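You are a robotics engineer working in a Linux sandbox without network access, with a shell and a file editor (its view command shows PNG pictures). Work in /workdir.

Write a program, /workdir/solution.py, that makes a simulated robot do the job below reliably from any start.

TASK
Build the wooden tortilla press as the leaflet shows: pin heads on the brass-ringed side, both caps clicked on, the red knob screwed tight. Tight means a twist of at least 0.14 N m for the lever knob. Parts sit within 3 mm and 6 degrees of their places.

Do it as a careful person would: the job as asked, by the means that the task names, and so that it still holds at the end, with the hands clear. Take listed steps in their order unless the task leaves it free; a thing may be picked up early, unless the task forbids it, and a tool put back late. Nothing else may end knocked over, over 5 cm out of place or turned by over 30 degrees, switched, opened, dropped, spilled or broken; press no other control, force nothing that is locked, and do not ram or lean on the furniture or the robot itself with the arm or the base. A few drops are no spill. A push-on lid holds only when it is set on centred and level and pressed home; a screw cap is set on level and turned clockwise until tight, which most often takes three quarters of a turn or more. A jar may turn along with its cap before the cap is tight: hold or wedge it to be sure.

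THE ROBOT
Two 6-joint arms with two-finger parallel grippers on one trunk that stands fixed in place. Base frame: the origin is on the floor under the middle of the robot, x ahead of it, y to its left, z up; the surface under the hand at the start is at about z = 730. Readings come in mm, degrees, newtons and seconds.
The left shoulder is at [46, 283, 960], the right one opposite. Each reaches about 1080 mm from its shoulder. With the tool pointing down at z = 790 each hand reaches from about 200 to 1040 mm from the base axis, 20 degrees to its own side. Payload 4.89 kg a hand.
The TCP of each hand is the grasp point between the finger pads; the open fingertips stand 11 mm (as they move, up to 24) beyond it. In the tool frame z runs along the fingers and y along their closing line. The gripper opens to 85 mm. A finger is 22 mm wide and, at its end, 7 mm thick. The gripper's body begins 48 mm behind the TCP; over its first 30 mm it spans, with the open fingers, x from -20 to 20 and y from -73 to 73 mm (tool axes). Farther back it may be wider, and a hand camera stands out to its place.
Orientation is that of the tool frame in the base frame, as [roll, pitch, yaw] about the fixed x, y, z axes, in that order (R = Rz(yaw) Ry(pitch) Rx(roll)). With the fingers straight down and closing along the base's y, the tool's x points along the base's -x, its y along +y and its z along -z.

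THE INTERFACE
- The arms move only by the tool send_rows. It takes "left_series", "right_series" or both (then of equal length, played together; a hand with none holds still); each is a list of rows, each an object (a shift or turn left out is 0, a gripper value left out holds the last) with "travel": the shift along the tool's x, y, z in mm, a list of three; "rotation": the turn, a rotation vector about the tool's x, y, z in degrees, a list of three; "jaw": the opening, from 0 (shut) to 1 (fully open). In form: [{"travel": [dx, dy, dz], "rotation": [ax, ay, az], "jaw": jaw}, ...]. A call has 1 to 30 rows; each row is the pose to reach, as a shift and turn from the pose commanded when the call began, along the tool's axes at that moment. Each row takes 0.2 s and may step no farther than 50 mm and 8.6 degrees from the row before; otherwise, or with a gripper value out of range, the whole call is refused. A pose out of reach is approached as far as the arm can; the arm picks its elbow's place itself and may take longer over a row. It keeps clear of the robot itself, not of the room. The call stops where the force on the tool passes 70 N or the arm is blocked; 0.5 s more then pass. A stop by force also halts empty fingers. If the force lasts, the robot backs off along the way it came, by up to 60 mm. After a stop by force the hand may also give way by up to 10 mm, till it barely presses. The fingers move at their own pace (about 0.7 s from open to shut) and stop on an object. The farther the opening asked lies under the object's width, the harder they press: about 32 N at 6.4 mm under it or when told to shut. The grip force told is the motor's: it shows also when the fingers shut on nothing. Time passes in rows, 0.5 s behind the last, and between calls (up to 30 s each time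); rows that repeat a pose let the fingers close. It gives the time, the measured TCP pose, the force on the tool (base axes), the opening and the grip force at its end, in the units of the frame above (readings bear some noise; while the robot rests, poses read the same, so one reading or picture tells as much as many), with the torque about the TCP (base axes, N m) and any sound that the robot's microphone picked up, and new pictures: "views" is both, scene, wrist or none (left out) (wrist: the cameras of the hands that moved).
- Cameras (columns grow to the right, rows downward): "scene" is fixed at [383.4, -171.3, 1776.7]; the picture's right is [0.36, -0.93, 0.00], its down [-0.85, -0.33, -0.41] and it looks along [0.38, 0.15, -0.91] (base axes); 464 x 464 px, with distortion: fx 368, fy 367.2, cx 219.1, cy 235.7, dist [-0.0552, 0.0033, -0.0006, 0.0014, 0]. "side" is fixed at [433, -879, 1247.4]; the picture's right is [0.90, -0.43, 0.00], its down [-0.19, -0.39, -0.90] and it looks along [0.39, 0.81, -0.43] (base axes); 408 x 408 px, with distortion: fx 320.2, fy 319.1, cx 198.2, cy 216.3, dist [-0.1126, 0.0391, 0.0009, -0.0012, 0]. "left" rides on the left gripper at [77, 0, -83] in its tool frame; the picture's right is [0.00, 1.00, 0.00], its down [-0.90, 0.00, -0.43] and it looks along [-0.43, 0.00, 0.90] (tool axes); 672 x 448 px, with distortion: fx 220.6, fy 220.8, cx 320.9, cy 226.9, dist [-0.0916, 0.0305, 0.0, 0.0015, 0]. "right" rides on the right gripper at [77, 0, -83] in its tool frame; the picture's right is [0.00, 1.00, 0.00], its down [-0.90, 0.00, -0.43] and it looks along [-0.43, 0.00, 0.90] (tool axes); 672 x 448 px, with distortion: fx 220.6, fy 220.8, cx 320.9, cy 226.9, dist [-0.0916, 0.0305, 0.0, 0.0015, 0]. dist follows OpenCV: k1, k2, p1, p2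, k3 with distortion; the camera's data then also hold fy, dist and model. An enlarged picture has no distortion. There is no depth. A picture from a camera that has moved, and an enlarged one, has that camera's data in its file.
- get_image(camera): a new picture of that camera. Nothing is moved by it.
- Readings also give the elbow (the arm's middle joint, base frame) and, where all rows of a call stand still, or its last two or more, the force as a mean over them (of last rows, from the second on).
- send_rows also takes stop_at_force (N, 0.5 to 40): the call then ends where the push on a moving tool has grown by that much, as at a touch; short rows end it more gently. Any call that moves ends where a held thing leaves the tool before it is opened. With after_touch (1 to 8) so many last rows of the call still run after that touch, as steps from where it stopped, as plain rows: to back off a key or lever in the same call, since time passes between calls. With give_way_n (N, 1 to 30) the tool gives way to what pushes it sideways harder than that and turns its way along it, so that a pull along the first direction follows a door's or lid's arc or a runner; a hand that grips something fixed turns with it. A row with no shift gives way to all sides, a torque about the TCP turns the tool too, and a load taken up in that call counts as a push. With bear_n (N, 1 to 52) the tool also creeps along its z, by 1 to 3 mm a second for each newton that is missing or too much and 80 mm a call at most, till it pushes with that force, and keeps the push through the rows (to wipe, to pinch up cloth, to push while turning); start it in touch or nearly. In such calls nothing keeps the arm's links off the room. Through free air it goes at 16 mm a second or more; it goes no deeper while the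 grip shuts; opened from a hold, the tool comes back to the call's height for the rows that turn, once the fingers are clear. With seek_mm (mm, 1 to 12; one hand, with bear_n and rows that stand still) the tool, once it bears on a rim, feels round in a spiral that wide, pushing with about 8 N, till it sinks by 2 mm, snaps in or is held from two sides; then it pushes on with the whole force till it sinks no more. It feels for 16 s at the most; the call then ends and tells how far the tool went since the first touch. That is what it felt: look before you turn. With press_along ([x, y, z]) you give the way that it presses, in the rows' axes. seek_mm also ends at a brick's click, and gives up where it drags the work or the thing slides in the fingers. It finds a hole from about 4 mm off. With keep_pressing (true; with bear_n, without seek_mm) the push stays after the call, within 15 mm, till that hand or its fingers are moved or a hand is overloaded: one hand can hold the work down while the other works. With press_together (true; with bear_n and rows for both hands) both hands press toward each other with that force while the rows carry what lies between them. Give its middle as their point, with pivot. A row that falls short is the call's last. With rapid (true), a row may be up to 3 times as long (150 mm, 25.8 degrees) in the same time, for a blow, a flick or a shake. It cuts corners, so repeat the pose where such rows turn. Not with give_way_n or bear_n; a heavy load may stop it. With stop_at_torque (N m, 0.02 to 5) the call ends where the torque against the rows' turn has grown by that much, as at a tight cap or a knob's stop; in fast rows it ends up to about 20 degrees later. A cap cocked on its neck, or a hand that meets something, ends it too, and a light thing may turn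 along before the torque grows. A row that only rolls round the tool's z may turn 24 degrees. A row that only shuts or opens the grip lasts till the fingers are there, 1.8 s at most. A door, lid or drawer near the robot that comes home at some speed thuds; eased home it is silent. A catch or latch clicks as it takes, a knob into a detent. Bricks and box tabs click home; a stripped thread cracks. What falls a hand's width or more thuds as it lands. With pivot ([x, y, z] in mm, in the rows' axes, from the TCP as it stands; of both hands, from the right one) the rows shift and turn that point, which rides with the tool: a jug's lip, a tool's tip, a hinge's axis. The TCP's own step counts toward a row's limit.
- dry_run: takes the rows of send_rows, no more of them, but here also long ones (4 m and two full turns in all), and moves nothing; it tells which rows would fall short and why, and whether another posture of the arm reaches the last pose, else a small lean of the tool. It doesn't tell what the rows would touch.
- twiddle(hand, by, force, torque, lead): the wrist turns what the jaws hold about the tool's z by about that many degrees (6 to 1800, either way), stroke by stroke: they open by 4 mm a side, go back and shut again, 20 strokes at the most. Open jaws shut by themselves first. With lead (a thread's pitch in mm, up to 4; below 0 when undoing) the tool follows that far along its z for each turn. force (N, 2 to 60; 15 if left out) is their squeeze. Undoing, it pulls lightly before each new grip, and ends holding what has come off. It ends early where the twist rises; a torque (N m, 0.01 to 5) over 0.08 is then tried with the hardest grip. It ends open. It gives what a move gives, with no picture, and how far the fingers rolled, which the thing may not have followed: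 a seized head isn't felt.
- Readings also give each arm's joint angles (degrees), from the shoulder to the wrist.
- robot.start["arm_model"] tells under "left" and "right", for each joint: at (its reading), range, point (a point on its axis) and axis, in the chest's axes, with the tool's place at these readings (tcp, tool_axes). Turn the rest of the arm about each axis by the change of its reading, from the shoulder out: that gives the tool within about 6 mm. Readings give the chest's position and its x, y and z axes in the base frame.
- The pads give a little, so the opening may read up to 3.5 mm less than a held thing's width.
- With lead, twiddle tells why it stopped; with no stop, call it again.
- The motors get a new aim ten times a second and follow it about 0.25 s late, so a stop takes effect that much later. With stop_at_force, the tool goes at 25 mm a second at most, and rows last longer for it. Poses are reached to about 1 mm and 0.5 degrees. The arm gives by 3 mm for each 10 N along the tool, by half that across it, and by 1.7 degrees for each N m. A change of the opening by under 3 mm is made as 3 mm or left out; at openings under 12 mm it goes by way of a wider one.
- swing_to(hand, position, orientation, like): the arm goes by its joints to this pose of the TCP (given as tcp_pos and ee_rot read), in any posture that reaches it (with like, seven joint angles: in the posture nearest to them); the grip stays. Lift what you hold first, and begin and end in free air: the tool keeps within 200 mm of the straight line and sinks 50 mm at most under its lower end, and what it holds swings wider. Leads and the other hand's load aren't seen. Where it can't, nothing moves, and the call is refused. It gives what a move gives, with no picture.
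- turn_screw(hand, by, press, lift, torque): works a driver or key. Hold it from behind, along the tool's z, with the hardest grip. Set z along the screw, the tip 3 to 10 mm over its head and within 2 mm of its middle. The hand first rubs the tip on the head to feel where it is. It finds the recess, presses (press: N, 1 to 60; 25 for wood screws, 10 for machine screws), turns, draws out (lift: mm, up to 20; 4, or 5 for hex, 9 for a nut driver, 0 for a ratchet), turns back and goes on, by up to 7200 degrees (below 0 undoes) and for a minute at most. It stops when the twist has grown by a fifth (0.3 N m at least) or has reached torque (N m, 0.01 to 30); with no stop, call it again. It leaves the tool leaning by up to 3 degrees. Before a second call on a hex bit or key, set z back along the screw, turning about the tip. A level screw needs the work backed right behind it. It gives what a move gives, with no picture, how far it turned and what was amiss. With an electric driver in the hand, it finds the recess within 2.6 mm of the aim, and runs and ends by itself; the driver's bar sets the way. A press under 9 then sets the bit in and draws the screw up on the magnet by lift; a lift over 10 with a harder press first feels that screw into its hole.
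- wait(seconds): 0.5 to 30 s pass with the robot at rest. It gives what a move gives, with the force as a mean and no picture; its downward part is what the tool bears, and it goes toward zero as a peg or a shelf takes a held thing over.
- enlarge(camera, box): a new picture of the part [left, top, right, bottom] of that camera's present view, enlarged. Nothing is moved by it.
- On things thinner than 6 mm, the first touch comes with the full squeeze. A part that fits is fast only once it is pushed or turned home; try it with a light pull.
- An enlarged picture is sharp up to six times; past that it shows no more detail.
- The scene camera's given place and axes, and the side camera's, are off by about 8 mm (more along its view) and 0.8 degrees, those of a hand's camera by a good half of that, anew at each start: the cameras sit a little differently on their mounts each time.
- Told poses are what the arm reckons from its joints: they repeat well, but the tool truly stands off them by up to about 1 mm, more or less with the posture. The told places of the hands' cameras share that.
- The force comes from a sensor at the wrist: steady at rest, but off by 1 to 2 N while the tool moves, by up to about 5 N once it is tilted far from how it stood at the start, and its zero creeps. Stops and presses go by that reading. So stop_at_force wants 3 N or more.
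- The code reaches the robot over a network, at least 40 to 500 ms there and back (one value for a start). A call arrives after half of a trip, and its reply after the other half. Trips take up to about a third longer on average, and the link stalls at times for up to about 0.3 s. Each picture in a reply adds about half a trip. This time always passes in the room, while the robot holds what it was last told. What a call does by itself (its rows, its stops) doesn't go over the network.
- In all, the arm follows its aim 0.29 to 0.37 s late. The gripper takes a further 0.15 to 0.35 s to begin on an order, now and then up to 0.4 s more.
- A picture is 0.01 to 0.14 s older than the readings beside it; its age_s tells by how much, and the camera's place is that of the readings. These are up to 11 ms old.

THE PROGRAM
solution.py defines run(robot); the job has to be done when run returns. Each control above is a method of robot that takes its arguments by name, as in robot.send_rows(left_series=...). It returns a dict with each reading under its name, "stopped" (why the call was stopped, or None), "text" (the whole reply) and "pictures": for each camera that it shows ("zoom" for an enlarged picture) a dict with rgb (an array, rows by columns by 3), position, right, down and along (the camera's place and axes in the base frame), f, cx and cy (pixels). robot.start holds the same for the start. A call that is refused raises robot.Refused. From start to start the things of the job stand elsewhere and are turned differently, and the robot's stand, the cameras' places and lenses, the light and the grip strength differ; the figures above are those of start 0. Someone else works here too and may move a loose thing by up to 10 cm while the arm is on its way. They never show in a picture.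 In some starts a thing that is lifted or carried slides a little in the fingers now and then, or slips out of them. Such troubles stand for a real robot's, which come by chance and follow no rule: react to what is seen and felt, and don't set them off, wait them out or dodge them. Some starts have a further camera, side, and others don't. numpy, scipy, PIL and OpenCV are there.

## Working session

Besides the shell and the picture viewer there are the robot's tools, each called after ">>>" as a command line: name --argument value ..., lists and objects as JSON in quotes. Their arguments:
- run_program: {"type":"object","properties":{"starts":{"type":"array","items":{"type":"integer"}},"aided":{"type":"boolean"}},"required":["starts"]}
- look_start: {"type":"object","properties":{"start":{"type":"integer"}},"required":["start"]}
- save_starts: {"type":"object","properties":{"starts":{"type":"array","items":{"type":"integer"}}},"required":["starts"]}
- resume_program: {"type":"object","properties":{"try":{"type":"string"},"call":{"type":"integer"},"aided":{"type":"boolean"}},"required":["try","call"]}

Start 0 reads:
time_s: 0.0
left_tcp_pos: [678.1, 224.4, 1047.3]
left_ee_rot: [180.0, 0.0, 180.0]
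left_force: [0.0, 0.0, 0.0]
left_torque: [0.0, 0.0, 0.0]
left_grip_width: 85.1
left_gripper_force: 0.1
left_joint angles: [5.6, 20.4, 0.0, 79.7, 100.1, 90.0, 5.6]
left_elbow: [207.1, 398.0, 1358.0]
right_tcp_pos: [643.8, -341.6, 1047.0]
right_ee_rot: [180.0, 0.0, -180.0]
right_force: [0.0, 0.0, 0.0]
right_torque: [0.0, 0.0, 0.0]
right_grip_width: 85.1
right_gripper_force: 0.1
right_joint angles: [-5.5, 12.4, 0.0, 90.3, 102.7, 90.0, -5.5]
right_elbow: [151.0, -422.1, 1374.9]
chest position: [0.1, 0.1, 960.0]
chest axes: [[1.0, 0.0, 0.0], [0.0, 1.0, 0.0], [0.0, 0.0, 1.0]]
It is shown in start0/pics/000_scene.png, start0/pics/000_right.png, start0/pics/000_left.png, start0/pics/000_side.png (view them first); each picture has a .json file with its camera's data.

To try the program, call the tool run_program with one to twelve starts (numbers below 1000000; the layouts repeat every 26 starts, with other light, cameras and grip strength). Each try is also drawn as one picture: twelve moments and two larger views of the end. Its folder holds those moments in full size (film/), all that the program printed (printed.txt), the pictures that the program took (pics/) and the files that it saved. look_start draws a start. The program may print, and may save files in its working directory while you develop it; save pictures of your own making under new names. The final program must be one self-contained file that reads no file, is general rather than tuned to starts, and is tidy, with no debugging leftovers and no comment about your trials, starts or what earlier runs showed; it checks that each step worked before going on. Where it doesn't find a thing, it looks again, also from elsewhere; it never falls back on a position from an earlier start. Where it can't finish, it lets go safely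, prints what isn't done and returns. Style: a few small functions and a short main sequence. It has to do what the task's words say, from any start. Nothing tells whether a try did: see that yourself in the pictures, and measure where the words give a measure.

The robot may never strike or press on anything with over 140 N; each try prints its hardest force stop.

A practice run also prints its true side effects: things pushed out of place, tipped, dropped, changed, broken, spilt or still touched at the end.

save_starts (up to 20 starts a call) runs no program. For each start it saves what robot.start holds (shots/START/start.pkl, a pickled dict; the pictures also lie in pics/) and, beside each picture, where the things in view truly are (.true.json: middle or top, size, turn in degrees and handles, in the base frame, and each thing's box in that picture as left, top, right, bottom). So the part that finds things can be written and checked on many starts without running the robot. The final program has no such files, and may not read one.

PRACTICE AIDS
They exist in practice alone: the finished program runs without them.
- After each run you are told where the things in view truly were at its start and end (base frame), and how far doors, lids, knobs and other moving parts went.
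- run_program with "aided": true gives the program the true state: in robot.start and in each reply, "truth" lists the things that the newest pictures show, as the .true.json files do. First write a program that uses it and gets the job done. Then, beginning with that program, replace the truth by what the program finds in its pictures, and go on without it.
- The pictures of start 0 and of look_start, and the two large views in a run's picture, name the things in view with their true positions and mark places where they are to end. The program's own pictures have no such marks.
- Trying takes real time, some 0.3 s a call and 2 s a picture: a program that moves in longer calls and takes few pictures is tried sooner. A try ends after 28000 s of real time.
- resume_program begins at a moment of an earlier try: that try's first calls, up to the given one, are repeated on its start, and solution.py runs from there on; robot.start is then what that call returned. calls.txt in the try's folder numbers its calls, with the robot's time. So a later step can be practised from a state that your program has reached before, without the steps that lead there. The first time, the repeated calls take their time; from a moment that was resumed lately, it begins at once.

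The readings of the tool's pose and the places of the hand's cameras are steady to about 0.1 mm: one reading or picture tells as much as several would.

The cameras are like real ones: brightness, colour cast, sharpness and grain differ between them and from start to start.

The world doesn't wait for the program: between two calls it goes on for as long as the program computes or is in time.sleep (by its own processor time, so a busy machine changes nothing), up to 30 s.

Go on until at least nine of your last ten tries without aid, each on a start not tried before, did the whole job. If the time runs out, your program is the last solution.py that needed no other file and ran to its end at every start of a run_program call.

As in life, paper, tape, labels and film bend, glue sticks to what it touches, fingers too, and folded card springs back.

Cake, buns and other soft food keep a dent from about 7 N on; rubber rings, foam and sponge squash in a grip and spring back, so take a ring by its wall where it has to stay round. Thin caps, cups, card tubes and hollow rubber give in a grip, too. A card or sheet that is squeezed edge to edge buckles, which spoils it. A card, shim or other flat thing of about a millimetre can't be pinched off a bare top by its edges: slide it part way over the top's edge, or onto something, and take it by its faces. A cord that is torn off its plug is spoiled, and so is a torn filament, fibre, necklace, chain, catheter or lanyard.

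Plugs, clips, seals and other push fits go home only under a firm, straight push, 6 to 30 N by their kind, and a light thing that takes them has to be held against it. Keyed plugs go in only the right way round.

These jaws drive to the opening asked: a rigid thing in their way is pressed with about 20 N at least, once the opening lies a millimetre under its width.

```bash
cd /workdir; ls -laR . | head -50; cat start0/pics/*.json; nproc; free -g; python3 -c "import cv2, scipy, numpy; print(cv2.__version__, scipy.__version__, numpy.__version__)"
```

```text
.:
total 16
drwxr-xr-x  4 agent agent 4096 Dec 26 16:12 .
drwxr-xr-x 22 root  root  4096 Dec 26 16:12 ..
drwxr-xr-x  2 agent agent 4096 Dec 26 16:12 pics
drwxr-xr-x  3 agent agent 4096 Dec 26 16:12 start0

./pics:
total 8
drwxr-xr-x 2 agent agent 4096 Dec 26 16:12 .
drwxr-xr-x 4 agent agent 4096 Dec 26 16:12 ..

./start0:
total 12
drwxr-xr-x 3 agent agent 4096 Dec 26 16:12 .
drwxr-xr-x 4 agent agent 4096 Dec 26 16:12 ..
drwxr-xr-x 2 agent agent 4096 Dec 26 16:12 pics

./start0/pics:
total 1468
drwxr-xr-x 2 agent agent   4096 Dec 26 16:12 .
drwxr-xr-x 3 agent agent   4096 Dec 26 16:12 ..
-rw-r--r-- 1 agent agent    270 Jan  1  1970 000_left.json
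-rw-r--r-- 1 agent agent 391036 Jan  1  1970 000_left.png
-rw-r--r-- 1 agent agent    270 Jan  1  1970 000_right.json
-rw-r--r-- 1 agent agent 428708 Jan  1  1970 000_right.png
-rw-r--r-- 1 agent agent    274 Jan  1  1970 000_scene.json
-rw-r--r-- 1 agent agent 353143 Jan  1  1970 000_scene.png
-rw-r--r-- 1 agent agent    274 Jan  1  1970 000_side.json
-rw-r--r-- 1 agent agent 296149 Jan  1  1970 000_side.png
{"position": [601.5, 224.6, 1130.4], "right": [0.0013, 1.0, -0.0006], "down": [0.9018, -0.0009, 0.4322], "along": [0.4322, -0.0012, -0.9018], "f": 220.6, "cx": 320.9, "cy": 226.9, "fy": 220.8, "dist": [-0.0916, 0.0305, 0.0, 0.0015, 0], "model": "radial", "age_s": 0.042}{"position": [567.7, -341.8, 1130.5], "right": [0.0005, 1.0, -0.0018], "down": [0.9019, 0.0003, 0.4318], "along": [0.4318, -0.0018, -0.9019], "f": 220.6, "cx": 320.9, "cy": 226.9, "fy": 220.8, "dist": [-0.0916, 0.0305, 0.0, 0.0015, 0], "model": "radial", "age_s": 0.035}{"position": [383.4, -171.3, 1776.7], "right": [0.365, -0.931, 0.0], "down": [-0.8485, -0.3327, -0.4116], "along": [0.3832, 0.1503, -0.9113], "f": 368.0, "cx": 219.1, "cy": 235.7, "fy": 367.2, "dist": [-0.0552, 0.0033, -0.0006, 0.0014, 0], "model": "radial", "age_s": 0.104}{"position": [433.0, -879.0, 1247.4], "right": [0.903, -0.4296, 0.0], "down": [-0.1855, -0.3899, -0.902], "along": [0.3875, 0.8145, -0.4318], "f": 320.2, "cx": 198.2, "cy": 216.3, "fy": 319.1, "dist": [-0.1126, 0.0391, 0.0009, -0.0012, 0], "model": "radial", "age_s": 0.086}2
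               total        used        free      shared  buff/cache   available
Mem:               3           0           3           0           0           3
Swap:              0           0           0
4.12.0 1.16.1 2.3.5
```

View /workdir/start0/pics/000_scene.png

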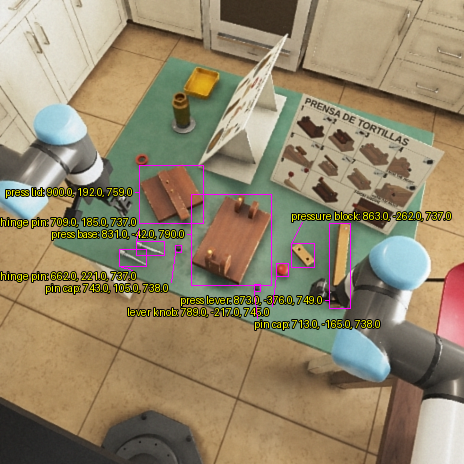

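View /workdir/start0/pics/000_right.png

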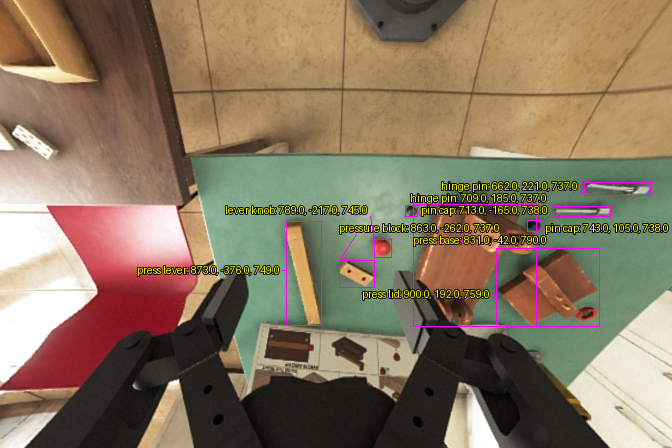

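View /workdir/start0/pics/000_left.png

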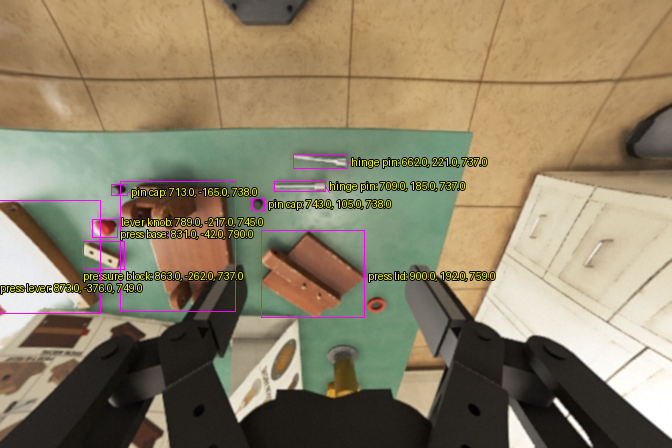

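View /workdir/start0/pics/000_side.png

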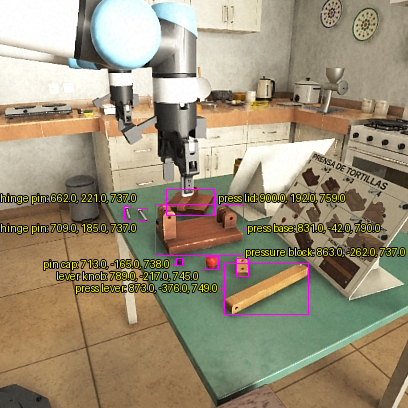

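```bash
cd /workdir; cat > solution.py <<'EOF'
import numpy as np, pickle
from PIL import Image
def run(robot):
    s=robot.start
    print({k:(v if k not in('pictures',) else list(v)) for k,v in s.items()})
    for i,(cam,box) in enumerate([('scene',[265,90,450,240]),('scene',[275,95,365,185]),('scene',[350,110,440,200]),('scene',[265,140,355,230]),('scene',[330,150,420,240]),('scene',[185,190,285,290]),('scene',[110,150,210,280]),('scene',[250,215,360,315]),('side',[265,140,408,300]),('side',[145,180,255,275]),('side',[215,250,320,325]),('scene',[190,30,300,180])]):
        r=robot.enlarge(camera=cam,box=box)
        print(r['text'])
        print({k:(v if k!='rgb' else v.shape) for k,v in r['pictures']['zoom'].items()})
EOF
```

```text
(no output)
```

>>> run_program --starts '[0]' --aided true

```text
start 0: the program ran to its end; ended at 2 s after 12 calls; force stops 0; side effects: none; picture: runs/001_start0/film.png
truly, at the start (base frame, mm): press base middle [831.0, -42.0, 790.0], turned -94.0 degrees; press lid middle [900.0, 192.0, 759.0], turned 139.0 degrees; pressure block middle [863.0, -262.0, 737.0], turned 148.0 degrees; press lever middle [873.0, -376.0, 749.0], turned -82.0 degrees; hinge pin middle [662.0, 221.0, 737.0], turned 7.0 degrees; hinge pin middle [709.0, 185.0, 737.0], turned 14.0 degrees; lever knob middle [789.0, -217.0, 745.0], turned -44.0 degrees; pin cap middle [743.0, 105.0, 738.0], turned 86.0 degrees; pin cap middle [713.0, -165.0, 738.0], turned 142.0 degrees
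truly, at the end (base frame, mm): press base middle [831.0, -42.0, 790.0], turned -94.0 degrees; press lid middle [900.0, 192.0, 759.0], turned 139.0 degrees; pressure block middle [863.0, -262.0, 737.0], turned 148.0 degrees; press lever middle [873.0, -376.0, 749.0], turned -82.0 degrees; hinge pin middle [662.0, 221.0, 737.0], turned 7.0 degrees; hinge pin middle [709.0, 185.0, 737.0], turned 14.0 degrees; lever knob middle [789.0, -217.0, 745.0], turned -44.0 degrees; pin cap middle [743.0, 105.0, 738.0], turned 86.0 degrees; pin cap middle [713.0, -165.0, 738.0], turned 142.0 degrees
 -0.9113]), 'f': 1870.4, 'cx': -233.5, 'cy': 492.5, 'age_s': 0.056, 'rgb': (464, 464, 3)}
4.99 times; it has an f, cx and cy of its own
{'position': array([ 383.4, -171.3, 1776.7]), 'right': array([ 0.365, -0.931,  0.   ]), 'down': array([-0.8485, -0.3327, -0.4116]), 'along': array([ 0.3832,  0.1503, -0.9113]), 'f': 1836.0, 'cx': -555.8, 'cy': 439.0, 'age_s': 0.083, 'rgb': (464, 464, 3)}
4.62 times; it has an f, cx and cy of its own
{'position': array([ 383.4, -171.3, 1776.7]), 'right': array([ 0.365, -0.931,  0.   ]), 'down': array([-0.8485, -0.3327, -0.4116]), 'along': array([ 0.3832,  0.1503, -0.9113]), 'f': 1699.5, 'cx': 158.3, 'cy': 211.9, 'age_s': 0.082, 'rgb': (464, 464, 3)}
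3.53 times; it has an f, cx and cy of its own
{'position': array([ 383.4, -171.3, 1776.7]), 'right': array([ 0.365, -0.931,  0.   ]), 'down': array([-0.8485, -0.3327, -0.4116]), 'along': array([ 0.3832,  0.1503, -0.9113]), 'f': 1299.9, 'cx': 442.5, 'cy': 305.9, 'age_s': 0.052, 'rgb': (464, 464, 3)}
4.17 times; it has an f, cx and cy of its own
{'position': array([ 383.4, -171.3, 1776.7]), 'right': array([ 0.365, -0.931,  0.   ]), 'down': array([-0.8485, -0.3327, -0.4116]), 'along': array([ 0.3832,  0.1503, -0.9113]), 'f': 1533.2, 'cx': -128.7, 'cy': 108.1, 'age_s': 0.089, 'rgb': (464, 464, 3)}
2.41 times; it has an f, cx and cy of its own
{'position': array([ 433. , -879. , 1247.4]), 'right': array([ 0.903 , -0.4296,  0.    ]), 'down': array([-0.1855, -0.3899, -0.902 ]), 'along': array([ 0.3875,  0.8145, -0.4318]), 'f': 771.8, 'cx': -143.9, 'cy': 194.9, 'age_s': 0.07, 'rgb': (408, 408, 3)}
3.69 times; it has an f, cx and cy of its own
{'position': array([ 433. , -879. , 1247.4]), 'right': array([ 0.903 , -0.4296,  0.    ]), 'down': array([-0.1855, -0.3899, -0.902 ]), 'along': array([ 0.3875,  0.8145, -0.4318]), 'f': 1180.0, 'cx': 196.9, 'cy': 162.2, 'age_s': 0.096, 'rgb': (408, 408, 3)}
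3.76 times; it has an f, cx and cy of its own
{'position': array([ 433. , -879. , 1247.4]), 'right': array([ 0.903 , -0.4296,  0.    ]), 'down': array([-0.1855, -0.3899, -0.902 ]), 'along': array([ 0.3875,  0.8145, -0.4318]), 'f': 1203.1, 'cx': -63.5, 'cy': -70.4, 'age_s': 0.086, 'rgb': (408, 408, 3)}
3.01 times; it has an f, cx and cy of its own
{'position': array([ 383.4, -171.3, 1776.7]), 'right': array([ 0.365, -0.931,  0.   ]), 'down': array([-0.8485, -0.3327, -0.4116]), 'along': array([ 0.3832,  0.1503, -0.9113]), 'f': 1107.8, 'cx': 152.9, 'cy': 632.2, 'age_s': 0.064, 'rgb': (464, 464, 3)}
```

>>> save_starts --starts '[0,1,2,3,4,5,6,7,8,9,10,11,12]'

```text
shots/0: start.pkl, pics/000_scene.true.json, pics/000_right.true.json, pics/000_left.true.json, pics/000_side.true.json
shots/1: start.pkl, pics/000_scene.true.json, pics/000_right.true.json, pics/000_left.true.json, pics/000_side.true.json
shots/2: start.pkl, pics/000_scene.true.json, pics/000_right.true.json, pics/000_left.true.json, pics/000_side.true.json
shots/3: start.pkl, pics/000_scene.true.json, pics/000_right.true.json, pics/000_left.true.json, pics/000_side.true.json
shots/4: start.pkl, pics/000_scene.true.json, pics/000_right.true.json, pics/000_left.true.json, pics/000_side.true.json
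shots/5: start.pkl, pics/000_scene.true.json, pics/000_right.true.json, pics/000_left.true.json, pics/000_side.true.json
shots/6: start.pkl, pics/000_scene.true.json, pics/000_right.true.json, pics/000_left.true.json, pics/000_side.true.json
shots/7: start.pkl, pics/000_scene.true.json, pics/000_right.true.json, pics/000_left.true.json, pics/000_side.true.json
shots/8: start.pkl, pics/000_scene.true.json, pics/000_right.true.json, pics/000_left.true.json, pics/000_side.true.json
shots/9: start.pkl, pics/000_scene.true.json, pics/000_right.true.json, pics/000_left.true.json, pics/000_side.true.json
shots/10: start.pkl, pics/000_scene.true.json, pics/000_right.true.json, pics/000_left.true.json, pics/000_side.true.json
shots/11: start.pkl, pics/000_scene.true.json, pics/000_right.true.json, pics/000_left.true.json, pics/000_side.true.json
shots/12: start.pkl, pics/000_scene.true.json, pics/000_right.true.json, pics/000_left.true.json, pics/000_side.true.json
```

```bash
cd /workdir; ls -R runs/001_start0; head -c 9000 runs/001_start0/printed.txt; echo; cat shots/0/pics/000_scene.true.json
```

```text
runs/001_start0:
calls.txt
film
film.png
pics
printed.txt
solution.py

runs/001_start0/film:
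00_0s.png
01_0s.png
02_0s.png
03_0s.png
04_0s.png
05_0s.png
06_2s.png
07_2s.png
08_2s.png
09_2s.png
10_2s.png
11_2s.png

runs/001_start0/pics:
000_left.json
000_left.png
000_right.json
000_right.png
000_scene.json
000_scene.png
000_side.json
000_side.png
001_zoom.json
001_zoom.png
002_zoom.json
002_zoom.png
003_zoom.json
003_zoom.png
004_zoom.json
004_zoom.png
005_zoom.json
005_zoom.png
006_zoom.json
006_zoom.png
007_zoom.json
007_zoom.png
008_zoom.json
008_zoom.png
009_zoom.json
009_zoom.png
010_zoom.json
010_zoom.png
011_zoom.json
011_zoom.png
012_zoom.json
012_zoom.png
{'stopped': None, 'text': 'time_s: 0.0\nleft_tcp_pos: [678.1, 224.4, 1047.3]\nleft_ee_rot: [180.0, 0.0, 180.0]\nleft_force: [0.0, 0.0, 0.0]\nleft_torque: [0.0, 0.0, 0.0]\nleft_grip_width: 85.1\nleft_gripper_force: 0.1\nleft_joint angles: [5.6, 20.4, 0.0, 79.7, 100.1, 90.0, 5.6]\nleft_elbow: [207.1, 398.0, 1358.0]\nright_tcp_pos: [643.8, -341.6, 1047.0]\nright_ee_rot: [180.0, 0.0, -180.0]\nright_force: [0.0, 0.0, 0.0]\nright_torque: [0.0, 0.0, 0.0]\nright_grip_width: 85.1\nright_gripper_force: 0.1\nright_joint angles: [-5.5, 12.4, 0.0, 90.3, 102.7, 90.0, -5.5]\nright_elbow: [151.0, -422.1, 1374.9]\nchest position: [0.1, 0.1, 960.0]\nchest axes: [[1.0, 0.0, 0.0], [0.0, 1.0, 0.0], [0.0, 0.0, 1.0]]', 'time_s': 0.0, 'left_tcp_pos': [678.1, 224.4, 1047.3], 'left_ee_rot': [180.0, 0.0, 180.0], 'left_force': [0.0, 0.0, 0.0], 'left_torque': [0.0, 0.0, 0.0], 'left_grip_width': 85.1, 'left_gripper_force': 0.1, 'left_joint angles': [5.6, 20.4, 0.0, 79.7, 100.1, 90.0, 5.6], 'left_elbow': [207.1, 398.0, 1358.0], 'right_tcp_pos': [643.8, -341.6, 1047.0], 'right_ee_rot': [180.0, 0.0, -180.0], 'right_force': [0.0, 0.0, 0.0], 'right_torque': [0.0, 0.0, 0.0], 'right_grip_width': 85.1, 'right_gripper_force': 0.1, 'right_joint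 angles': [-5.5, 12.4, 0.0, 90.3, 102.7, 90.0, -5.5], 'right_elbow': [151.0, -422.1, 1374.9], 'chest position': [0.1, 0.1, 960.0], 'chest axes': [[1.0, 0.0, 0.0], [0.0, 1.0, 0.0], [0.0, 0.0, 1.0]], 'truth': [{'name': 'press base', 'centre': [831.0, -42.0, 790.0], 'size': [160.0, 250.0, 121.0], 'yaw': -94.0, 'tilt': 0, 'foot_top_z': [730.0, 851.0]}, {'name': 'press lid', 'centre': [900.0, 192.0, 759.0], 'size': [160.0, 198.0, 59.0], 'yaw': 139.0, 'tilt': 0, 'foot_top_z': [730.0, 789.0]}, {'name': 'pressure block', 'centre': [863.0, -262.0, 737.0], 'size': [30.0, 72.0, 14.0], 'yaw': 148.0, 'tilt': 0, 'foot_top_z': [730.0, 744.0]}, {'name': 'press lever', 'centre': [873.0, -376.0, 749.0], 'size': [30.0, 268.0, 38.0], 'yaw': -82.0, 'tilt': 0, 'foot_top_z': [730.0, 768.0]}, {'name': 'hinge pin', 'centre': [662.0, 221.0, 737.0], 'size': [18.0, 18.0, 91.0], 'yaw': 7.0, 'tilt': 94, 'foot_top_z': [723.0, 751.0]}, {'name': 'hinge pin', 'centre': [709.0, 185.0, 737.0], 'size': [18.0, 18.0, 91.0], 'yaw': 14.0, 'tilt': 94, 'foot_top_z': [723.0, 751.0]}, {'name': 'lever knob', 'centre': [789.0, -217.0, 745.0], 'size': [34.0, 34.0, 31.0], 'yaw': -44.0, 'tilt': 0, 'foot_top_z': [730.0, 761.0]}, {'name': 'pin cap', 'centre': [743.0, 105.0, 738.0], 'size': [18.0, 18.0, 17.0], 'yaw': 86.0, 'tilt': 0, 'foot_top_z': [730.0, 747.0]}, {'name': 'pin cap', 'centre': [713.0, -165.0, 738.0], 'size': [18.0, 18.0, 17.0], 'yaw': 142.0, 'tilt': 0, 'foot_top_z': [730.0, 747.0]}], 'pictures': ['scene', 'right', 'left', 'side'], 'arm_model': {'left': {'at': [5.64, 20.42, 0.0, 79.69, 100.12, 90.0, 5.63], 'range': [[-170.0, 170.0], [-95.0, 112.0], [0.0, 0.0], [2.0, 164.0], [-66.0, 273.0], [-170.0, 170.0], [-175.0, 175.0]], 'point': [[60.0, 420.0, 0.0], [46.5, 282.7, 0.0], [46.5, 282.7, 0.0], [206.9, 398.5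, 398.3], [590.9, 360.6, 329.4], [578.5, 234.2, 329.4], [678.0, 224.4, 229.4]], 'axis': [[0.0, 0.0, -1.0], [0.0982, 0.9952, 0.0], [0.0, 0.0, 0.0], [0.0982, 0.9952, 0.0], [-0.0982, -0.9952, 0.0], [0.9952, -0.0982, 0.0001], [-0.0001, -0.0001, 1.0]], 'slides': [False, False, False, False, False, False, False], 'tcp': [678.0, 224.4, 87.4], 'tool_axes': [[-1.0, 0.0001, -0.0001], [0.0001, 1.0, 0.0001], [0.0001, 0.0001, -1.0]]}, 'right': {'at': [-5.49, 12.38, 0.0, 90.29, 102.65, 90.04, -5.52], 'range': [[-170.0, 170.0], [-95.0, 112.0], [0.0, 0.0], [2.0, 164.0], [-66.0, 273.0], [-170.0, 170.0], [-175.0, 175.0]], 'point': [[60.0, -420.0, 0.0], [73.2, -282.6, 0.0], [73.2, -282.6, 0.0], [151.3, -421.7, 415.1], [532.1, -458.3, 329.2], [544.2, -331.9, 329.2], [643.7, -341.6, 229.2]], 'axis': [[0.0, 0.0, 1.0], [0.0957, 0.9954, 0.0], [0.0, 0.0, 0.0], [0.0957, 0.9954, 0.0], [-0.0957, -0.9954, 0.0], [-0.9954, 0.0957, 0.0002], [-0.0003, -0.0007, -1.0]], 'slides': [False, False, False, False, False, False, False], 'tcp': [643.7, -341.6, 87.1], 'tool_axes': [[-1.0, -0.0005, 0.0003], [-0.0005, 1.0, -0.0007], [-0.0003, -0.0007, -1.0]]}}}
2.42 times; it has an f, cx and cy of its own
{'position': array([ 383.4, -171.3, 1776.7]), 'right': array([ 0.365, -0.931,  0.   ]), 'down': array([-0.8485, -0.3327, -0.4116]), 'along': array([ 0.3832,  0.1503, -0.9113]), 'f': 891.3, 'cx': -111.3, 'cy': 408.4, 'age_s': 0.08, 'rgb': (464, 464, 3)}
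5.03 times; it has an f, cx and cy of its own
{'position': array([ 383.4, -171.3, 1776.7]), 'right': array([ 0.365, -0.931,  0.   ]), 'down': array([-0.8485, -0.3327, -0.4116]), 'along': array([ 0.3832,  0.1503, -0.9113]), 'f': 1850.4, 'cx': -281.0, 'cy': 719.7, 'age_s': 0.06, 'rgb': (464, 464, 3)}
4.91 times; it has an f, cx and cy of its own
{'position': array([ 383.4, -171.3, 1776.7]), 'right': array([ 0.365, -0.931,  0.   ]), 'down': array([-0.8485, -0.3327, -0.4116]), 'along': array([ 0.3832,  0.1503, -0.9113]), 'f': 1806.3, 'cx': -646.6, 'cy': 637.1, 'age_s': 0.087, 'rgb': (464, 464, 3)}
5.08 times; it has an f, cx and cy of its own
{'position': array([ 383.4, -171.3, 1776.7]), 'right': array([ 0.365, -0.931,  0.   ]), 'down': array([-0.8485, -0.3327, -0.4116]), 'along': array([ 0.3832,  0.1503, -0.9113]), 'f': 1870.4, 'cx': -233.5, 'cy': 492.5, 'age_s': 0.056, 'rgb': (464, 464, 3)}
4.99 times; it has an f, cx and cy of its own
{'position': array([ 383.4, -171.3, 1776.7]), 'right': array([ 0.365, -0.931,  0.   ]), 'down': array([-0.8485, -0.3327, -0.4116]), 'along': array([ 0.3832,  0.1503, -0.9113]), 'f': 1836.0, 'cx': -555.8, 'cy': 439.0, 'age_s': 0.083, 'rgb': (464, 464, 3)}
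4.62 times; it has an f, cx and cy of its own
{'position': array([ 383.4, -171.3, 1776.7]), 'right': array([ 0.365, -0.931,  0.   ]), 'down': array([-0.8485, -0.3327, -0.4116]), 'along': array([ 0.3832,  0.1503, -0.9113]), 'f': 1699.5, 'cx': 158.3, 'cy': 211.9, 'age_s': 0.082, 'rgb': (464, 464, 3)}
3.53 times; it has an f, cx and cy of its own
{'position': array([ 383.4, -171.3, 1776.7]), 'right': array([ 0.365, -0.931,  0.   ]), 'down': array([-0.8485, -0.3327, -0.4116]), 'along': array([ 0.3832,  0.1503, -0.9113]), 'f': 1299.9, 'cx': 442.5, 'cy': 305.9, 'age_s': 0.052, 'rgb': (464, 464, 3)}
4.17 times; it has an f, cx and cy of its own
{'position': array([ 383.4, -171.3, 1776.7]), 'right': array([ 0.365, -0.931,  0.   ]), 'down': array([-0.8485, -0.3327, -0.4116]), 'along': array([ 0.3832,  0.1503, -0.9113]), 'f': 1533.2, 'cx': -128.7, 'cy': 108.1, 'age_s': 0.089, 'rgb': (464, 464, 3)}
2.41 times; it has an f, cx and cy of its own
{'position': array([ 433. , -879. , 1247.4]), 'right': array([ 0.903 , -0.4296,  0.    ]), 'down': array([-0.1855, -0.3899, -0.902 ]), 'along': array([ 0.3875,  0.8145, -0.4318]), 'f': 771.8, 'cx': -143.9, 'cy': 194.9, 'age_s': 0.07, 'rgb': (408, 408, 3)}
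3.69 times; it has an f, cx and cy of its own
{'position': array([ 433. , -879. , 1247.4]), 'right': array([ 0.903 , -0.4296,  0.    ]), 'down': array([-0.1855, -0.3899, -0.902 ]), 'along': array([ 0.3875,  0.8145, -0.4318]), 'f': 1180.0, 'cx': 196.9, 'cy': 162.2, 'age_s': 0.096, 'rgb': (408, 408, 3)}
3.76 times; it has an f, cx and cy of its own
{'position': array([ 433. , -879. , 1247.4]), 'right': array([ 0.903 , -0.4296,  0.    ]), 'down': array([-0.1855, -0.3899, -0.902 ]), 'along': array([ 0.3875,  0.8145, -0.4318]), 'f': 1203.1, 'cx': -63.5, 'cy': -70.4, 'age_s': 0.086, 'rgb': (408, 408, 3)}
3.01 times; it has an f, cx and cy of its own
{'position': array([ 383.4, -171.3, 1776.7]), 'right': array([ 0.365, -0.931,  0.   ]), 'down': array([-0.8485, -0.3327, -0.4116]), 'along': array([ 0.3832,  0.1503, -0.9113]), 'f': 1107.8, 'cx': 152.9, 'cy': 632.2, 'age_s': 0.064, 'rgb': (464, 464, 3)}

{"time_s": 0.0, "things": [{"name": "press base", "centre": [831.0, -42.0, 790.0], "size": [160.0, 250.0, 121.0], "yaw": -94.0, "tilt": 0, "foot_top_z": [730.0, 851.0], "box": [191, 194, 271, 285]}, {"name": "press lid", "centre": [900.0, 192.0, 759.0], "size": [160.0, 198.0, 59.0], "yaw": 139.0, "tilt": 0, "foot_top_z": [730.0, 789.0], "box": [139, 165, 203, 223]}, {"name": "pressure block", "centre": [863.0, -262.0, 737.0], "size": [30.0, 72.0, 14.0], "yaw": 148.0, "tilt": 0, "foot_top_z": [730.0, 744.0], "box": [291, 243, 314, 267]}, {"name": "press lever", "centre": [873.0, -376.0, 749.0], "size": [30.0, 268.0, 38.0], "yaw": -82.0, "tilt": 0, "foot_top_z": [730.0, 768.0], "box": [329, 223, 350, 308]}, {"name": "hinge pin", "centre": [662.0, 221.0, 737.0], "size": [18.0, 18.0, 91.0], "yaw": 7.0, "tilt": 94, "foot_top_z": [723.0, 751.0], "box": [119, 249, 146, 266]}, {"name": "hinge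 pin", "centre": [709.0, 185.0, 737.0], "size": [18.0, 18.0, 91.0], "yaw": 14.0, "tilt": 94, "foot_top_z": [723.0, 751.0], "box": [136, 241, 164, 255]}, {"name": "lever knob", "centre": [789.0, -217.0, 745.0], "size": [34.0, 34.0, 31.0], "yaw": -44.0, "tilt": 0, "foot_top_z": [730.0, 761.0], "box": [276, 263, 288, 276]}, {"name": "pin cap", "centre": [743.0, 105.0, 738.0], "size": [18.0, 18.0, 17.0], "yaw": 86.0, "tilt": 0, "foot_top_z": [730.0, 747.0], "box": [175, 245, 181, 252]}, {"name": "pin cap", "centre": [713.0, -165.0, 738.0], "size": [18.0, 18.0, 17.0], "yaw": 142.0, "tilt": 0, "foot_top_z": [730.0, 747.0], "box": [254, 284, 260, 291]}]}
```

```bash
cd /workdir; cat > mont.py <<'EOF'
import sys
from PIL import Image
def mont(files,out,cols=2,scale=1.0):
    ims=[Image.open(f).convert('RGB') if isinstance(f,str) else f for f in files]
    ims=[i.resize((int(i.width*scale),int(i.height*scale)),Image.LANCZOS) for i in ims]
    w=max(i.width for i in ims);h=max(i.height for i in ims)
    rows=(len(ims)+cols-1)//cols
    M=Image.new('RGB',(w*cols,h*rows))
    for k,i in enumerate(ims): M.paste(i,((k%cols)*w,(k//cols)*h))
    M.save(out)
if __name__=='__main__':
    mont(sys.argv[4:],sys.argv[1],int(sys.argv[2]),float(sys.argv[3]))
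EOF
mkdir -p v; P=runs/001_start0/pics; python3 mont.py v/a.png 1 2.2 $P/001_zoom.png;  python3 mont.py v/b.png 2 1.6 $P/00[2345]_zoom.png; python3 mont.py v/c.png 3 1.2 $P/00[678]_zoom.png $P/009_zoom.png $P/01[01]_zoom.png
```

```text
(no output)
```

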